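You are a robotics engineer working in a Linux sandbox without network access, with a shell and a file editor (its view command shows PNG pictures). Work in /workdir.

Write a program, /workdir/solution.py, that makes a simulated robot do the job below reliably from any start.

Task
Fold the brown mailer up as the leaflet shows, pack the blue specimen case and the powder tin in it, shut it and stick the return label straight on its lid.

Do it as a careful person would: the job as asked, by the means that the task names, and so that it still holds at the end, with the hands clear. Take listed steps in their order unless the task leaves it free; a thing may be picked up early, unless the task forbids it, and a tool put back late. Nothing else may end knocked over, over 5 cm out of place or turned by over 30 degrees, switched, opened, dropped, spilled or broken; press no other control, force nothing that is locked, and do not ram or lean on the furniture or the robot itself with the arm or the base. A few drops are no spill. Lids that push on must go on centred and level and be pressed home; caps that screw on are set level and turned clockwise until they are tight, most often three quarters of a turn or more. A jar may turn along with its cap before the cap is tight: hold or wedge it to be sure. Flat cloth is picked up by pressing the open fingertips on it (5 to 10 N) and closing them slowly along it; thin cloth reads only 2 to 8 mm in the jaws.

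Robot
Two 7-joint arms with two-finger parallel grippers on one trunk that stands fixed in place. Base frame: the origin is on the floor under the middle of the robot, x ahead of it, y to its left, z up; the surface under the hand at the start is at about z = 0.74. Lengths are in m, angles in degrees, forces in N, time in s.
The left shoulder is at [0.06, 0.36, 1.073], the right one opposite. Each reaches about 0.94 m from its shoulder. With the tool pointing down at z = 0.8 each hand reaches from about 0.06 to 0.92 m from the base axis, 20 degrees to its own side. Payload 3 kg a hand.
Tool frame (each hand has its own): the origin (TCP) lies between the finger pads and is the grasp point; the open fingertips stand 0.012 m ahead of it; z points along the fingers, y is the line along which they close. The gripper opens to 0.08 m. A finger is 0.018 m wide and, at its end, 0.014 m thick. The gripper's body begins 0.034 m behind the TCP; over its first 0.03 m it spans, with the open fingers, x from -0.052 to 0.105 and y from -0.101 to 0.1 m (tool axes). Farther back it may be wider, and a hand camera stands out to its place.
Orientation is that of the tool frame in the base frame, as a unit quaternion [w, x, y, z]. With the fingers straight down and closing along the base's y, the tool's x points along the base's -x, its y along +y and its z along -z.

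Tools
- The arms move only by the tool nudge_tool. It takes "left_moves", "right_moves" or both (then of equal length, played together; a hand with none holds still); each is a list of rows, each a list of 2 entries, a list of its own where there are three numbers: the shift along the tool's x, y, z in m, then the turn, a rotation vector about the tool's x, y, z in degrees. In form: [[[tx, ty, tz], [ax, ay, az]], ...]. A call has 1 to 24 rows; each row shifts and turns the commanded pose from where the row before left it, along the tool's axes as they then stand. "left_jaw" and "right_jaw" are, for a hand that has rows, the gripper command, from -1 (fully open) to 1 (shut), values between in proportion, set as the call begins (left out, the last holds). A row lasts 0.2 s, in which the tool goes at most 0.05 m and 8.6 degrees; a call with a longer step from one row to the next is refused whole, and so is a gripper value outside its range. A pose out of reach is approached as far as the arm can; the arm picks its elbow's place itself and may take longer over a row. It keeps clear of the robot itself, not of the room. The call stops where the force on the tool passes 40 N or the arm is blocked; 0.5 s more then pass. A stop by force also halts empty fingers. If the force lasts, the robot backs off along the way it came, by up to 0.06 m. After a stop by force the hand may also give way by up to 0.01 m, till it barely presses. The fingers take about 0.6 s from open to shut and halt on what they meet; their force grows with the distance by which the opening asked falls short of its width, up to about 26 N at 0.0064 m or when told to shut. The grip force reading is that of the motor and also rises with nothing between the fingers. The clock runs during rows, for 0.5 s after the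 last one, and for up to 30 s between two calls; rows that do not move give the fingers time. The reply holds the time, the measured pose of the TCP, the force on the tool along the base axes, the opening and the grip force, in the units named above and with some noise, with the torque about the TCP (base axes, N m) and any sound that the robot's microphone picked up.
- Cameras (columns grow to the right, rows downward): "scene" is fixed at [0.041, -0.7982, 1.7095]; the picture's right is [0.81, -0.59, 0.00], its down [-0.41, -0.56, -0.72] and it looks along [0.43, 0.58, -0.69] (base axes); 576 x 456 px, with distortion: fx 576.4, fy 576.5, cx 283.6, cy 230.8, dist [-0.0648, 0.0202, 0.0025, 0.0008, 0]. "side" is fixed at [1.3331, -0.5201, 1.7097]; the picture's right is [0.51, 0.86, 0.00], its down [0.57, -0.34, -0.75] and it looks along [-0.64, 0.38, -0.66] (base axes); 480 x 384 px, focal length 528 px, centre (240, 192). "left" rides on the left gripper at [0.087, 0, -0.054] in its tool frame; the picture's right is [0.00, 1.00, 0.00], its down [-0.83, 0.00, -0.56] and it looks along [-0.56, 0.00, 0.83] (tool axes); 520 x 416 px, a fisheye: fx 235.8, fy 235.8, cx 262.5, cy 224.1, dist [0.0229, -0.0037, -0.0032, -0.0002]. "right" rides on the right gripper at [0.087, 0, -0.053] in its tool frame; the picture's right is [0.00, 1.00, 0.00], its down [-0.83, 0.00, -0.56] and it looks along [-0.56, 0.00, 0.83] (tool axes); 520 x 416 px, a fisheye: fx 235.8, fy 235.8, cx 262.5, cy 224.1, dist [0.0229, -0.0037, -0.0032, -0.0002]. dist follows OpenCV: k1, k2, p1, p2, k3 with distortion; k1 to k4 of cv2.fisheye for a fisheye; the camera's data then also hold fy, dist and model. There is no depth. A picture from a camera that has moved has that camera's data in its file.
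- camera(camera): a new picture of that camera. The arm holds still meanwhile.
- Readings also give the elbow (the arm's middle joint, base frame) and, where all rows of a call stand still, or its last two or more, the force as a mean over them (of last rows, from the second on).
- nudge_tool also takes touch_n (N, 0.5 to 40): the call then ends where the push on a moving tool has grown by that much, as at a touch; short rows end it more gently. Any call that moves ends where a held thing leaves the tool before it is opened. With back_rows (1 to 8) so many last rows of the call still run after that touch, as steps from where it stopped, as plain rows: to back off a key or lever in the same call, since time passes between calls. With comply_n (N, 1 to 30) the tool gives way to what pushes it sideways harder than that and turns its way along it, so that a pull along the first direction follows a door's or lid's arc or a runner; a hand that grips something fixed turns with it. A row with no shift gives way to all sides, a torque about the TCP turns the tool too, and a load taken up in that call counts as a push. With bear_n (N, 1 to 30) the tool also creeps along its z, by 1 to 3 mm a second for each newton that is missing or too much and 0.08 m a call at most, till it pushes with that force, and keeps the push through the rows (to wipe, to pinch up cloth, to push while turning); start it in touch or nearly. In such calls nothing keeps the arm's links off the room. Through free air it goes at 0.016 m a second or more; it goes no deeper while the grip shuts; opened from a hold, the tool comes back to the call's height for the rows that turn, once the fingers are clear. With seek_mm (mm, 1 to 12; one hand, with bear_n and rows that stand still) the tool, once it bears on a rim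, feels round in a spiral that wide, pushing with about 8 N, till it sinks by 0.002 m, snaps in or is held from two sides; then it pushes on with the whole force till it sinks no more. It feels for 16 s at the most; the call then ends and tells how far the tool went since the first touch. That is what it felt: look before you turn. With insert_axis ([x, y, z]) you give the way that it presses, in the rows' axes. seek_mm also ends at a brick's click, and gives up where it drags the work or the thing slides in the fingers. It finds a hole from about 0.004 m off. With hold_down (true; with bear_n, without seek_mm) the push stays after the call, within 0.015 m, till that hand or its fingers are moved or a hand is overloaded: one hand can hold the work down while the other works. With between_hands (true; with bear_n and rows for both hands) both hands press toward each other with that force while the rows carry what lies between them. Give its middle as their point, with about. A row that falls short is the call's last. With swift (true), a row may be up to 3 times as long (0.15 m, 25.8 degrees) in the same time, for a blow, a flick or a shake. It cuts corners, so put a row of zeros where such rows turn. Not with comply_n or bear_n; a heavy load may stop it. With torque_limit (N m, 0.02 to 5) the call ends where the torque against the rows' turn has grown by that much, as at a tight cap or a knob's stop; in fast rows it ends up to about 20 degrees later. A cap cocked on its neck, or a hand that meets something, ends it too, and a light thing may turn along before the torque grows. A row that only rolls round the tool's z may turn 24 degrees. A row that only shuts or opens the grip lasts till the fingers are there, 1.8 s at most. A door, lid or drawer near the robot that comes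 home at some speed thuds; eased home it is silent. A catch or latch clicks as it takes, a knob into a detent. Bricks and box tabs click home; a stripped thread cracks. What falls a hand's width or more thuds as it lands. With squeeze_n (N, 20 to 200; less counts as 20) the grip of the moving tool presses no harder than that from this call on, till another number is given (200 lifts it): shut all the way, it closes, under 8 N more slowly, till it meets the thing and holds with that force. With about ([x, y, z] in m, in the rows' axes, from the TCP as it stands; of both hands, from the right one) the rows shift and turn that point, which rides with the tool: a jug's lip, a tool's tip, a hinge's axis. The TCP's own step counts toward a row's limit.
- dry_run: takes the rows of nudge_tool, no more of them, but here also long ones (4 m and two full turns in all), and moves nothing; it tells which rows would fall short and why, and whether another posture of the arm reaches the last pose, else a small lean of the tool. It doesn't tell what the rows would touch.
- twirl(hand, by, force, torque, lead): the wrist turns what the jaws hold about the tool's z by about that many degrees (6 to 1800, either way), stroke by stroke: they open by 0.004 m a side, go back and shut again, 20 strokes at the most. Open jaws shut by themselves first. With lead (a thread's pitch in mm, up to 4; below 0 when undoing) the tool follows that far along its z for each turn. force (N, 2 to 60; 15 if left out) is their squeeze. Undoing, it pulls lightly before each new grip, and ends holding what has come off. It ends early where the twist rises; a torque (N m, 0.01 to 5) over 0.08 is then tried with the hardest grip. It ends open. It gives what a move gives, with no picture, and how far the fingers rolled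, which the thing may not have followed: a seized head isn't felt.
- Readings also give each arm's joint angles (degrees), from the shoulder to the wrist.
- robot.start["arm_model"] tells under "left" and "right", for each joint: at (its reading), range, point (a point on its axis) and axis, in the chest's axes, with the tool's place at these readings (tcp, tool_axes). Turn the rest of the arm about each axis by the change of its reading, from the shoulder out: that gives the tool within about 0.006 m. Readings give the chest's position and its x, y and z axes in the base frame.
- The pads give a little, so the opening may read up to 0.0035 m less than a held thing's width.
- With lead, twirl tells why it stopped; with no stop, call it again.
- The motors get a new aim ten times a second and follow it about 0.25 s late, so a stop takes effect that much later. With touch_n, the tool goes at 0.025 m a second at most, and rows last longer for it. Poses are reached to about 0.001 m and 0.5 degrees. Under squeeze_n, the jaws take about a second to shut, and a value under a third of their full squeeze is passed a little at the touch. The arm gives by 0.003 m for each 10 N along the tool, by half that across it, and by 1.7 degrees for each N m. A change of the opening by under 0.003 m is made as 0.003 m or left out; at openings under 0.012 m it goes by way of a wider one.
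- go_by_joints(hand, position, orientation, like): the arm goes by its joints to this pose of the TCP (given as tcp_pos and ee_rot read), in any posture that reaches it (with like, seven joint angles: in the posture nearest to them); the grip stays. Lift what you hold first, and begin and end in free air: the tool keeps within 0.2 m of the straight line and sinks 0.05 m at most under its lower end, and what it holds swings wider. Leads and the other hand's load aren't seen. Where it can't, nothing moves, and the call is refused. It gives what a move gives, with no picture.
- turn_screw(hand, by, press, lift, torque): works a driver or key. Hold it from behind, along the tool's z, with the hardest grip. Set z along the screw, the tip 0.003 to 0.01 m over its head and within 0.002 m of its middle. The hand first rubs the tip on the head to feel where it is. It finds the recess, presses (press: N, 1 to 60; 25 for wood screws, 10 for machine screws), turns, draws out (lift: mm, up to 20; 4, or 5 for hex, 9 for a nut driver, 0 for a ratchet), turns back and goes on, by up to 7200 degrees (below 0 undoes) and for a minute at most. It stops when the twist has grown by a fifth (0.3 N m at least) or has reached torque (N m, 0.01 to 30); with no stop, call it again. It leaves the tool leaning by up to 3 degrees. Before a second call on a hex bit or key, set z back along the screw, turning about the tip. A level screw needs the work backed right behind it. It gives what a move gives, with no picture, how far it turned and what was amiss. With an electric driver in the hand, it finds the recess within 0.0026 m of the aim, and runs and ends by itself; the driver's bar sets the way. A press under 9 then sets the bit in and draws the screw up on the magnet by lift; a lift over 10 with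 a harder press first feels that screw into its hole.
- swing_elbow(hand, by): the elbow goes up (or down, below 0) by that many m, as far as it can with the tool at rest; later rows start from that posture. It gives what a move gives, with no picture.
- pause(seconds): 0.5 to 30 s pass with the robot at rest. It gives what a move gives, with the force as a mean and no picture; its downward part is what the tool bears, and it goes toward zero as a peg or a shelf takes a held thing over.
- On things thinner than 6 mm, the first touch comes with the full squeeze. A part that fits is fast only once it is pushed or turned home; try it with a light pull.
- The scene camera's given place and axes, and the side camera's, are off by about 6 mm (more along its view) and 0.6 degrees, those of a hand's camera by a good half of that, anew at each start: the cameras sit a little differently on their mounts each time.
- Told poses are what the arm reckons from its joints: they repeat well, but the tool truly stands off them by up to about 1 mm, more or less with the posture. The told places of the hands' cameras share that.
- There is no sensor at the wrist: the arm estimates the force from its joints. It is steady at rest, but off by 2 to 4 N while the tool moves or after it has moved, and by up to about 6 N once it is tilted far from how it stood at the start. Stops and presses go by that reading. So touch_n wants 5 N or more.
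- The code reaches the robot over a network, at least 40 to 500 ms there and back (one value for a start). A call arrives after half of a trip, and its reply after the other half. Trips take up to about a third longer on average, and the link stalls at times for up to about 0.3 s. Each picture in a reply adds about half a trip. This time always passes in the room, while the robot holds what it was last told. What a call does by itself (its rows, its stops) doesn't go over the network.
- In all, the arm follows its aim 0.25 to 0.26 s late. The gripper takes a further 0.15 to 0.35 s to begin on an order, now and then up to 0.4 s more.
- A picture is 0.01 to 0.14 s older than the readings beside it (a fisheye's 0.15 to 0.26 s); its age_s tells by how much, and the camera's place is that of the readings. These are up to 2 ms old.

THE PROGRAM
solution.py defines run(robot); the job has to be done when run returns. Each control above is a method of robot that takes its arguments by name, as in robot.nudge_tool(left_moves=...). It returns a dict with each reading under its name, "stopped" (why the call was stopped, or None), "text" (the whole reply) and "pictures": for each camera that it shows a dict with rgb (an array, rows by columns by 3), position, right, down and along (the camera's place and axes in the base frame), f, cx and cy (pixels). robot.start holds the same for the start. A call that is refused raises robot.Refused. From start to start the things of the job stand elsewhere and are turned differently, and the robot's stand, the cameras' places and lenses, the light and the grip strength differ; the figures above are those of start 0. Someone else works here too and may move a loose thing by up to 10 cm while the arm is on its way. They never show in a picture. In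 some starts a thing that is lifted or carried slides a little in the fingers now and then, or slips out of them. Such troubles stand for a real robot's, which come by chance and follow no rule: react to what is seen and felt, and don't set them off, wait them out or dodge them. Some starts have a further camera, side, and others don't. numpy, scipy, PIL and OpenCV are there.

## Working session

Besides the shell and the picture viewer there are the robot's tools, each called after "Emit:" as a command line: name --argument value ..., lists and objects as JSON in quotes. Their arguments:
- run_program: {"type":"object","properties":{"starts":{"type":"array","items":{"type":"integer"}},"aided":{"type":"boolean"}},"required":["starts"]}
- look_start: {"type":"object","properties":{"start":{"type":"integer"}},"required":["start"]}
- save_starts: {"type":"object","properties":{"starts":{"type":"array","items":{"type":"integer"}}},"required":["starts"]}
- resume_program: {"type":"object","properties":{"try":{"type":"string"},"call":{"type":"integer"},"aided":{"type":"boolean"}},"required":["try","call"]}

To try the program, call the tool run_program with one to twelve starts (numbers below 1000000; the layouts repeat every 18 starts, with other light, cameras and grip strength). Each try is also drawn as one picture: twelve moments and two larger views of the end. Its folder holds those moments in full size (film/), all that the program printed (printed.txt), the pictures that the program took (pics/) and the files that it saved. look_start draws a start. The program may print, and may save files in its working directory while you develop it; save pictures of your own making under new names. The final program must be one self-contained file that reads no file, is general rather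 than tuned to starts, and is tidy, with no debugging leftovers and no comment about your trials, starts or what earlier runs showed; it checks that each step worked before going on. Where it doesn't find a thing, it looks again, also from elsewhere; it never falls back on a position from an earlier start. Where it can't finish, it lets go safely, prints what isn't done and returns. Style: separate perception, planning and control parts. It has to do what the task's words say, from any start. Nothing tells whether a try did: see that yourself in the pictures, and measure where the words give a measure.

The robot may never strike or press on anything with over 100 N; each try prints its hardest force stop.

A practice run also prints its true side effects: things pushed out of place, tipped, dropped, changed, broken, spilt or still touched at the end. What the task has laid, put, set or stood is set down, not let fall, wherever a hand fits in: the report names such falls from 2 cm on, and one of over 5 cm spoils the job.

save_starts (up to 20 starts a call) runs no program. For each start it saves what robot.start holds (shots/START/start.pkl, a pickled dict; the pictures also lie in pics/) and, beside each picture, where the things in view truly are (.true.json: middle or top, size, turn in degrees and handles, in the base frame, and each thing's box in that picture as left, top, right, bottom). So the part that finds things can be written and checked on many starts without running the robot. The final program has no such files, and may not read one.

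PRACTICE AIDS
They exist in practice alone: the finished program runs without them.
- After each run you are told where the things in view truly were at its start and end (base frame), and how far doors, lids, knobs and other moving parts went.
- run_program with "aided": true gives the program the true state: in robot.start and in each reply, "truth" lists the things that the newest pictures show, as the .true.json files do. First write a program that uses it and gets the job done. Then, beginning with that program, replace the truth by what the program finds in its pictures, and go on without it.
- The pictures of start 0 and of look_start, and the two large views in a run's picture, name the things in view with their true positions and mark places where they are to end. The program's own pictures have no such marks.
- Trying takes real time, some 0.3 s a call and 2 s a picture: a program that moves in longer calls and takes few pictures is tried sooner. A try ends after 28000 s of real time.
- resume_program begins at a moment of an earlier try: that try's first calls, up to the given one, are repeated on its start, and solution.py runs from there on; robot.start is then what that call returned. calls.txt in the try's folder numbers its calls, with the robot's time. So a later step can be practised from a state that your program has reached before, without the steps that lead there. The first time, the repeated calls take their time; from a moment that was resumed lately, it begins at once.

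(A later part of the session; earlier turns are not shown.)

```bash
cd /workdir && ls . dev st runs | head -150
```

```text
.:
b.sh
dev
lt.sh
pics
runs
shots
solution.py
st
start0
v

dev:
aid.py
ctl0.py
e1.py
e2.py
e3.py
e4.py
e5.py
e6.py
e7.py
e8.py
exp.py
geo.py
lt.py
p_ctl.py
p_job.py
sim.py
t1.py
x0.py

runs:
002_start0
003_start0
004_start0
005_start0
006_start0
007_start0
008_start0
009_start4
010_start4
011_start4
012_start4
013_start4
014_start0
015_start0
016_start0
017_start0
018_start0
019_start0
020_start0
021_start0
022_start0
023_start0
024_start0
025_start0
026_start0
027_start0
028_start0
029_start0
030_start0
031_start0
032_start0

st:
A
back_wall
back_wallx=.535yaw=-3
brace
brace2
cap
ears-1
ears-1.bak
ears-1150
ears-1x=.535yaw=-3
ears1
front_wall
front_wallx=.535yaw=-3
hold-1040502
hold-1456522
hold1356053x=.535yaw=-3
hold_front-1
hold_front-1035502
hold_front-13560533
hold_front1
hold_front1356053
leftmovejleftraised130
let_go-1
let_go1
lift-1
lift_side-1
lift_side-18
lift_side-1x=.535yaw=-3
lift_side10
part
roll_side-1
roll_side1
take_front_wall
take_front_wallx=.535yaw=-3
tuck-1
tuck1
unbrace
wrap
```

```bash
cd /workdir && cat dev/p_ctl.py dev/p_job.py dev/aid.py b.sh lt.sh
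```

```text
import math

import cv2
import numpy as np
from scipy.spatial.transform import Rotation

TABLE = 0.74
LEFT, RIGHT = 1, -1
TIP = 12.2
DOWN = np.array([[-1., 0, 0], [0, 1, 0], [0, 0, -1]])


def turn(axis, degrees):
    return Rotation.from_euler(axis, degrees, degrees=True).as_matrix()


def sin(degrees):
    return math.sin(math.radians(degrees))


def cos(degrees):
    return math.cos(math.radians(degrees))


def sweep(first, last, step=8.0):
    return np.linspace(first, last, int(abs(last - first) / step) + 2)


def attitude(lean_u=0.0, lean_v=0.0, yaw=0.0):
    """Tool axes with the wrist leaning toward +u and +v; at yaw 0 the camera is on the -u side."""
    return turn('y', lean_u) @ turn('x', -lean_v) @ turn('z', yaw) @ DOWN


class Frame:
    """A frame on the table, used in mm: u ahead, v to the left, z up."""

    def __init__(self, x, y, yaw):
        self.origin = np.array([x, y, TABLE])
        self.yaw = yaw
        self.axes = turn('z', yaw)

    def point(self, u, v, z=0.0):
        return self.origin + self.axes @ np.array([u, v, z]) / 1000

    def local(self, point):
        return (np.asarray(point) - self.origin) @ self.axes * 1000

    def pose(self, u, v, z, axes=DOWN, at=(0, 0, TIP)):
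        """The tool pose that puts the tool's point `at` on (u, v, z)."""
        axes = self.axes @ axes
        return self.point(u, v, z) - axes @ np.array(at) / 1000, axes


class Trouble(Exception):
    """A step did not work."""


class Hand:
    def __init__(self, rig, side):
        self.rig, self.side = rig, side
        self.name = 'left' if side == LEFT else 'right'
        self.aim = None
        self.loaded = False

    def reading(self, key):
        return self.rig.last[f'{self.name}_{key}']

    @property
    def pose(self):
        w, x, y, z = self.reading('ee_rot')
        return np.array(self.reading('tcp_pos')), Rotation.from_quat([x, y, z, w]).as_matrix()

    @property
    def width(self):
        return self.reading('gripper_width') * 1000

    @property
    def force(self):
        return np.array(self.reading('ft_force'))

    @property
    def start(self):
        """Where the next rows begin: under load the commanded pose is not the measured one."""
        return self.aim if self.loaded and self.aim else self.pose

    def lean_and_yaw(self, axes):
        """Splits an attitude so that going between two never winds the wrist past its end."""
        lean = Rotation.align_vectors([-axes[:, 2]], [(0, 0, 1)])[0]
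        flat = lean.inv().as_matrix() @ axes @ DOWN
        yaw = math.atan2(flat[1, 0], flat[0, 0])
        if self.side == LEFT and yaw > 0.75 * math.pi:
            yaw -= 2 * math.pi
        return np.append(lean.as_rotvec(), yaw)

    def rows(self, way, speed):
        place, axes = self.start
        rows = []
        for goal, goal_axes in way:
            first, last = self.lean_and_yaw(axes), self.lean_and_yaw(goal_axes)
            count = max(1, math.ceil(np.linalg.norm(goal - place) * 5000 / speed))
            while True:
                steps = np.linspace(first, last, count + 1)
                turns = (Rotation.from_rotvec(steps[:, :3]) * Rotation.from_rotvec(steps[:, 3:] * (0, 0, 1))
                         * Rotation.from_matrix(DOWN))
                spins = (turns[:-1].inv() * turns[1:]).as_rotvec(degrees=True)
                if np.linalg.norm(spins, axis=1).max() < 8.5:
                    break
                count += 1
            shifts = turns[:-1].inv().apply((goal - place) / count)
            rows += np.stack([shifts, spins], axis=1).tolist()
            place, axes = goal, goal_axes
        return rows

    def play(self, way, speed, options):
        rows = self.rows(way, speed)
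        self.aim = None
        for first in range(0, len(rows), 24):
            stop = self.rig.call('nudge_tool', **{f'{self.name}_moves': rows[first:first + 24]}, **options)['stopped']
            if stop and 'touch_n' in options and 'as much as' in stop:
                return True
            if stop:
                raise Trouble(f'the {self.name} hand was {stop}')
        return False

    def move(self, *way, speed=230, opening=None, unload=False, **options):
        """Goes through the poses at up to `speed` mm/s; tells whether a touch ended the move."""
        if opening is not None:
            options[f'{self.name}_jaw'] = 1 - opening / 40
        if self.play(way, speed, options):
            return True
        self.loaded = self.loaded and not unload
        if not self.loaded and self.miss(way[-1]) > 6:
            self.play(way[-1:], min(speed, 80), {})
        if self.miss(way[-1]) > (15 if self.loaded else 6):
            raise Trouble(f'the {self.name} hand fell {self.miss(way[-1]):.0f} mm short')
        self.aim = way[-1]
        return False

    def miss(self, goal):
        return np.linalg.norm(self.pose[0] - goal[0]) * 1000

    def shifted(self, shift):
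        place, axes = self.start
        return place + np.array(shift) / 1000, axes

    def backed(self, distance):
        return self.shifted(-distance * self.start[1][:, 2])

    def raised(self, z):
        """The present pose with the TCP at least z mm over the table."""
        return self.shifted((0, 0, max(5, z - (self.start[0][2] - TABLE) * 1000)))

    def jaws(self, opening, **options):
        still = [[[0, 0, 0], [0, 0, 0]]] * 3
        self.rig.call('nudge_tool', **{f'{self.name}_moves': still, f'{self.name}_jaw': 1 - opening / 40}, **options)

    def grip(self, **options):
        self.jaws(0, **options)
        self.loaded = True

    def press(self, force, reach=16):
        """Feels its way down and stays pressing with about that force."""
        if not self.move(self.shifted((0, 0, -reach)), speed=15, touch_n=6):
            raise Trouble(f'the {self.name} hand felt nothing under it')
        self.loaded = True
        self.move(self.shifted((0, 0, -max(force - 4, 0) / 3.4)), speed=20)


class Rig:
    def __init__(self, robot):
        self.robot = robot
        self.last = dict(robot.start)
        self.hand = {side: Hand(self, side) for side in (LEFT, RIGHT)}

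    def call(self, tool, **arguments):
        reply = getattr(self.robot, tool)(**arguments)
        self.last.update(reply)
        return reply

    def wait(self, seconds):
        self.call('pause', seconds=seconds)


HALF, WALL, SIDE, EAR_V = 51.5, 62.8, 88.3, 85.0
MID = 1.5


def front_grip(box, wall, base=0.0, v=-55.0, reach=45.0, slack=0.0):
    """Pose of a hand that holds the front wall, with wall and base raised to these angles."""
    radius = 2 * HALF + slack
    u = HALF - radius * cos(base) - reach * cos(wall)
    z = MID + radius * sin(base) + reach * sin(wall)
    return box.pose(u, v, z, attitude(wall - 90, 0, 90), (0, 0, 0))


def swung(box, pose, u, by):
    """A pose turned about the crease at u; above 0 it goes toward the lid."""
    spin = box.axes @ turn('y', by) @ box.axes.T
    hinge = box.point(u, 0, MID)
    return hinge + spin @ (pose[0] - hinge), spin @ pose[1]


def between(a, b, t):
    x, y, _ = a.origin + t * (b.origin - a.origin)
    return Frame(x, y, a.yaw + t * (b.yaw - a.yaw))


class Job:
    edge, site_y = .365, -.02
    def __init__(self, robot):
        self.rig = Rig(robot)
        self.left, self.right = self.rig.hand[LEFT], self.rig.hand[RIGHT]

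    def take_front_wall(self):
        """Slides the blank till its front wall overhangs the table, grips that and sets the blank square."""
        left, right = self.left, self.right
        box = self.locate()
        self.site = Frame(self.edge + .055, self.site_y, 0)
        self.grip_v = -55.0
        right.move((np.array([.42, self.site_y - .27, TABLE + .25]), attitude(0, 0, 45)))
        for _ in range(6):
            tcp = box.point(-88, self.grip_v)
            shift = np.array([self.edge - .036 - tcp[0], self.site.origin[1] - box.origin[1], 0]) * 1000
            near = abs(shift[0]) < 12 and abs(shift[1]) < 30
            u, v = (150, 0) if near else (70, 0)
            left.move(box.pose(u, v, 60), box.pose(u, v, 12), opening=70, speed=200)
            left.press(12)
            if near:
                break
            shift *= min(1.25, 200 / np.linalg.norm(shift))
            left.move(left.shifted(shift), speed=60, bear_n=20)
            left.move(left.raised(60), unload=True)
            box = self.locate(); self.mark('drag')
        grip, axes = front_grip(box, 35)
        right.move(box.pose(-150, -55, 110, attitude(0, 0, 90)), (grip + box.axes @ (-.04, 0, .03), axes), opening=80)
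        right.move((grip + box.axes @ (-.03, 0, -.01), axes), (grip + (0, 0, -.005), axes), (grip, axes), speed=100)
        right.grip(); self.mark('grip')
        left.move(left.raised(120), unload=True)
        right.move(*[front_grip(between(box, self.site, t), 35) for t in np.linspace(0, 1, 8)], speed=100); self.mark('placed')

    def back_wall(self):
        box = self.site
        left, right = self.left, self.right
        hold = attitude(20, 0, -179)
        left.move(box.pose(120, 150, 130, attitude(0, 0, -120)), box.pose(178, 82, 80, hold), box.pose(178, 82, 12, hold, (9, 0, TIP)), opening=60)
        left.press(20); self.mark('hold')
        way = lambda first, last: [front_grip(box, min(95, a + 35), a, slack=-5 * min(1, a / 60)) for a in sweep(first, last, 6)]
        right.move(*way(0, 60), speed=100); self.mark('60')
        right.move(*way(60, 130), speed=100); right.move(*way(130, 142), speed=25); self.rig.wait(2); self.mark('143')
        right.move(*way(142, 80), speed=100); self.mark('80')
        left.move(left.backed(50), box.pose(150, 240, 170, attitude(0, 0, -135)), box.pose(50, 300, 200, attitude(0, 0, -90)), unload=True)
        right.move(*way(80, 0), speed=100); self.mark('0')

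    def front_wall(self):
        box = self.locate()
        left, right = self.left, self.right
        hold = attitude(0, 0, -90)
        left.move(box.pose(0, 190, 120, hold), box.pose(0, 190, 11, hold), opening=60)
        left.press(25); self.mark('hold')
        right.move(*[front_grip(box, a) for a in sweep(35, 88)], speed=100); self.mark('88')
        right.jaws(80)
        right.move(right.shifted((-20, 0, 70)), box.pose(-125, -35, 90), box.pose(-125, -35, 24), unload=True)
        right.jaws(0); self.mark('behind')
        way = [box.pose(-HALF - 48 * cos(a) - 2 * sin(a), -35, MID + 48 * sin(a) - 2 * cos(a), DOWN, (-9, 0, TIP)) for a in sweep(35, 141, 6)]
        right.move(*way[:-4], speed=100)
        right.move(*way[-4:], speed=20); self.rig.wait(2); self.mark('143')
        right.move(*way[-6:5:-2], box.pose(-100, -35, 45), box.pose(-110, -35, 120), speed=120)
        self.mark('free')

    def hold_front(self, side, lean=35, v=60, z=53, tilt=0):
        box = self.box = self.locate()
        hand = self.rig.hand[side]
        axes = attitude(-tilt, lean * side, -90 * side)
        grip = box.pose(-HALF - z * sin(tilt), v * side, z, axes, (0, 0, 0))
        above = grip[0] + box.axes @ (-.010, 0, .045), axes
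        hand.move(hand.raised(150), (above[0] + (0, 0, .05), axes), above, opening=50, unload=True)
        hand.move(grip, speed=150)
        hand.grip()
        hand.move(hand.shifted((0, 0, -3)), speed=20); self.mark('holding')

    def ears(self, side):
        box = self.box
        hand = self.rig.hand[side]
        axes = attitude(0, 45 * side, 90 * side)

        def at(end, fold, z, radius=38, gap=0):
            off = 1.5 + gap
            u = end * (HALF + (4 if end > 0 else 2) - radius * sin(fold) + off * cos(fold))
            v = side * (EAR_V + radius * cos(fold) + off * sin(fold))
            edge = 40 + 12 * (np.clip((fold - 70) / 40, 0, 1) if end > 0 else np.clip((110 - fold) / 40, 0, 1))
            return box.pose(u, v, z, axes, (9, -side * edge, TIP))
        hand.move(hand.raised(120), box.pose(-120, 190 * side, 130, axes), at(-1, 0, 50, 38, 25), opening=80, unload=True)
        way = lambda first, last: [at(-1, a, 35 + max(0, a - 90) * .3) for a in sweep(first, last, 10)]
        hand.move(at(-1, 0, 35, 38, 10), *way(0, 150), speed=100); self.rig.wait(2); self.mark('150')
        hand.move(*way(150, 90), box.pose(-30, 170 * side, 50, axes), at(1, 0, 21, 70, 20), at(1, 0, 21, 38, 20), speed=150)
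        hand.move(*[at(1, a, 21) for a in sweep(0, 110, 10)], speed=100); self.mark('110')
        hand.move(at(1, 90, 21), hand.shifted((0, 60 * side, 10)), hand.shifted((-20, 100 * side, 70)), speed=150); self.mark('ears')

    def tuck(self, side, top=155, wall=65):
        box = self.box
        hand = self.rig.hand[side]

        def at(fold, z=22, gap=0):
            off = 1.5 + gap
            return box.pose(wall - 38 * sin(fold) + off * cos(fold), side * (EAR_V + 38 * cos(fold) + off * sin(fold)), z,
                            attitude(-15, 0, 0), (9 * np.clip((90 - fold) / 25, -1, 1), -side * 56, TIP))
        hand.move(at(60, 100, 20), at(60, 60, 20), opening=80); self.mark('by')
        hand.move(at(60, gap=20), *[at(a) for a in sweep(60, top, 10)], speed=100); self.rig.wait(2); self.mark('top')
        hand.move(*[at(a) for a in sweep(top, 90, 15)], at(85, gap=15), at(85, 100, 25), speed=150); self.mark('tucked')

    def let_go(self, side):
        hand = self.rig.hand[side]
        hand.jaws(40)
        hand.move(hand.raised(120), hand.shifted((-20, 130 * side, 90)), unload=True)

    def lift_side(self, side, lean):
        box = self.box
        hand, holder = self.rig.hand[side], self.rig.hand[-side]
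        axes = attitude(0, 45 * side, 90 * side)
        at = lambda v, z: box.pose(-36, v * side, z, axes, (9, -side * 47, TIP))
        held = holder.start
        hand.move(hand.raised(120), at(236, 110), at(236, 60), opening=80)
        holder.move(*[swung(box, held, HALF, a) for a in (6, 12, 18, 24)], speed=100)
        hand.move(at(236, 18), at(202, 18), at(196, 45), speed=120); self.mark('under')
        holder.move(*[swung(box, held, HALF, a) for a in (18, 12, 6, 0)], swung(box, held, -HALF, -lean), speed=80)
        arc = lambda radius, first, last: [at(SIDE + radius * cos(a) + 1.5 * sin(a), radius * sin(a)) for a in sweep(first, last, 10)]
        hand.move(*arc(112, 25, 50), *arc(106, 55, 68), at(142, 72), at(145, 46), at(135, 32), speed=100); self.mark('low')
        hand.move(*arc(55, 36, 89), speed=70); self.rig.wait(1.5); self.mark('up')
        hand.move(at(140, 40), at(200, 70), at(220, 130), speed=150); self.mark('back')

    def brace(self, roll=0.5):
        hand = self.left
        box = self.box = self.locate()
        axes = attitude(roll, 88, 90)
        at = lambda u, v, z: box.pose(u, v, z, axes, (-9.2, 0, TIP))
        lean = 90 - self.angles['back wall']
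        corner = lambda lean: np.array([HALF + 60 * sin(lean) - 23 * cos(lean), 0, MID + 60 * cos(lean) + 23 * sin(lean)])
        u = corner(lean)[0] - 31
        hand.move(at(0, 190, 110), at(u, 130, 71), at(u, 80, 71), opening=45); self.mark('near')
        hand.move(at(u, 80, 58), speed=15, touch_n=6); self.mark('touch'); print(np.round(box.local(hand.pose[0]), 1))
        hand.loaded = True
        down = (hand.pose[1].T @ (0, 0, -1)).tolist()
        way = [hand.shifted(box.axes @ (corner(a) - corner(lean))) for a in np.linspace(lean, 0, 15)]
        still = [[[0, 0, 0], [0, 0, 0]]] * 3
        self.rig.call('nudge_tool', left_moves=still + hand.rows(way, 100) + still, bear_n=14, insert_axis=down); self.mark('drag')
        self.rig.call('nudge_tool', left_moves=still * 3, bear_n=22, insert_axis=down); self.mark('press'); print(np.round(box.local(hand.pose[0]), 1))

    def roll_side(self, side):
        box = self.box
        hand = self.rig.hand[side]
        at = lambda v, z, lean, opening: box.pose(-12, v * side, z, attitude(0, lean * side), (0, side * opening / 2, TIP))
        hand.move(hand.raised(150), at(255, 110, 45, 55), at(250, 45, 45, 55), opening=55)
        hand.move(at(130, 48, 45, 55), speed=100); self.mark('half')
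        hand.move(at(90, 48, 45, 55), speed=60); self.mark('over')
        before = 55
        for v, z, lean, opening in ((90.5, 42, 30, 55), (90.5, 34, 15, 42), (90.5, 28, 6, 28), (90.5, 26, 0, 18), (90.5, 26, 0, 10)):
            hand.move(at(v, z, lean, opening), opening=before, speed=40); self.mark(str(opening))
            before = opening
        hand.grip(); self.mark('pinch')
        self.rig.call('nudge_tool', **{hand.name + '_moves': [[[0, 0, 0], [0, 0, 0]]] * 15}, bear_n=25); self.mark('bear')
        hand.aim = None
        hand.jaws(30); self.mark('open')
        hand.move(hand.raised(130), unload=True); self.mark('rolled')

    def unbrace(self):
        hand = self.left
        hand.aim = None
        hand.move(hand.shifted((0, 0, 5)), hand.shifted((0, 70, 5)), hand.shifted((0, 110, 70)), unload=True, speed=120); self.mark('unbraced')


def truth_frame(T):
    T={t['name'].replace('brown mailer ',''):t for t in T}
    m=T['brown mailer']; c=m['centre']; a=m['yaw']+90
    l=T.get('left outer wall'); r=T.get('right outer wall')
    if l and r:
        d=np.array(l['pivot'])-r['pivot']; a=np.degrees(np.arctan2(-d[0],d[1]))
    return Frame(c[0],c[1],a),{k:t['now'] for k,t in T.items() if 'now' in t},T
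def _truth(self):
    T={}
    for c in getattr(self,'aidcams',('side',)):
        T.update({t['name']:t for t in self.rig.call('camera',camera=c)['truth']})
    return list(T.values())
def _locate(self):
    box,A,self.T=truth_frame(_truth(self)); self.angles={**getattr(self,'angles',{}),**A}; return box
def _mark(self,tag,**kw):
    r=self.rig.robot
    if type(r).__name__=='Sim':
        r.report(tag)
        for k in VIEWS: r.shot(tag,**{**k,**kw})
    else:
        box,A,T=truth_frame(_truth(self)); m=T['brown mailer']; L=self.rig.last; self.angles={**getattr(self,'angles',{}),**A}
        print('%-8s t%.0f'%(tag,L['clock']),m['centre'],'%.1f'%box.yaw,'tilt',m['tilt'],' '.join('%s=%.0f'%(''.join(w[0] for w in k.split()),a) for k,a in A.items() if abs(a)>2.5),'F',*[np.round(h.force).astype(int) for h in (self.left,self.right)],'w %.1f %.1f'%(self.left.width,self.right.width))
VIEWS=[dict()]
Job.locate=_locate; Job.mark=_mark
_call=Rig.call
def _call2(self,tool,**k):
    r=_call(self,tool,**k)
    for l in r['text'].split('\n'):
        if 'click' in l or 'sound' in l or 'thud' in l: print('   *',l[:150])
    return r
Rig.call=_call2
#!/bin/bash
# b.sh 'step;step' : aided build
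cd /workdir
(cat dev/p_ctl.py dev/p_job.py dev/aid.py dev/exp.py; cat <<EOT


def run(robot):
    j=Job(robot)
    if robot.start['clock']>1:
        j.box=j.locate(); j.site=Frame(.42,-.02,0)
        for h in (j.left,j.right): h.loaded=h.width<12 and h.width>1
    try:
        for s in """$1""".split(';'):
            if '=' in s and '(' not in s.split('=')[0]: exec(s)
            else: eval('j.'+s+('' if '(' in s else '()'))
    except Trouble as e:
        print('TROUBLE',e,j.rig.last['text'][:400]); j.mark('trouble')
EOT
) > solution.py
#!/bin/bash
cd /workdir; python3 dev/lt.py "$@" 2>&1 | cut -c1-190
```

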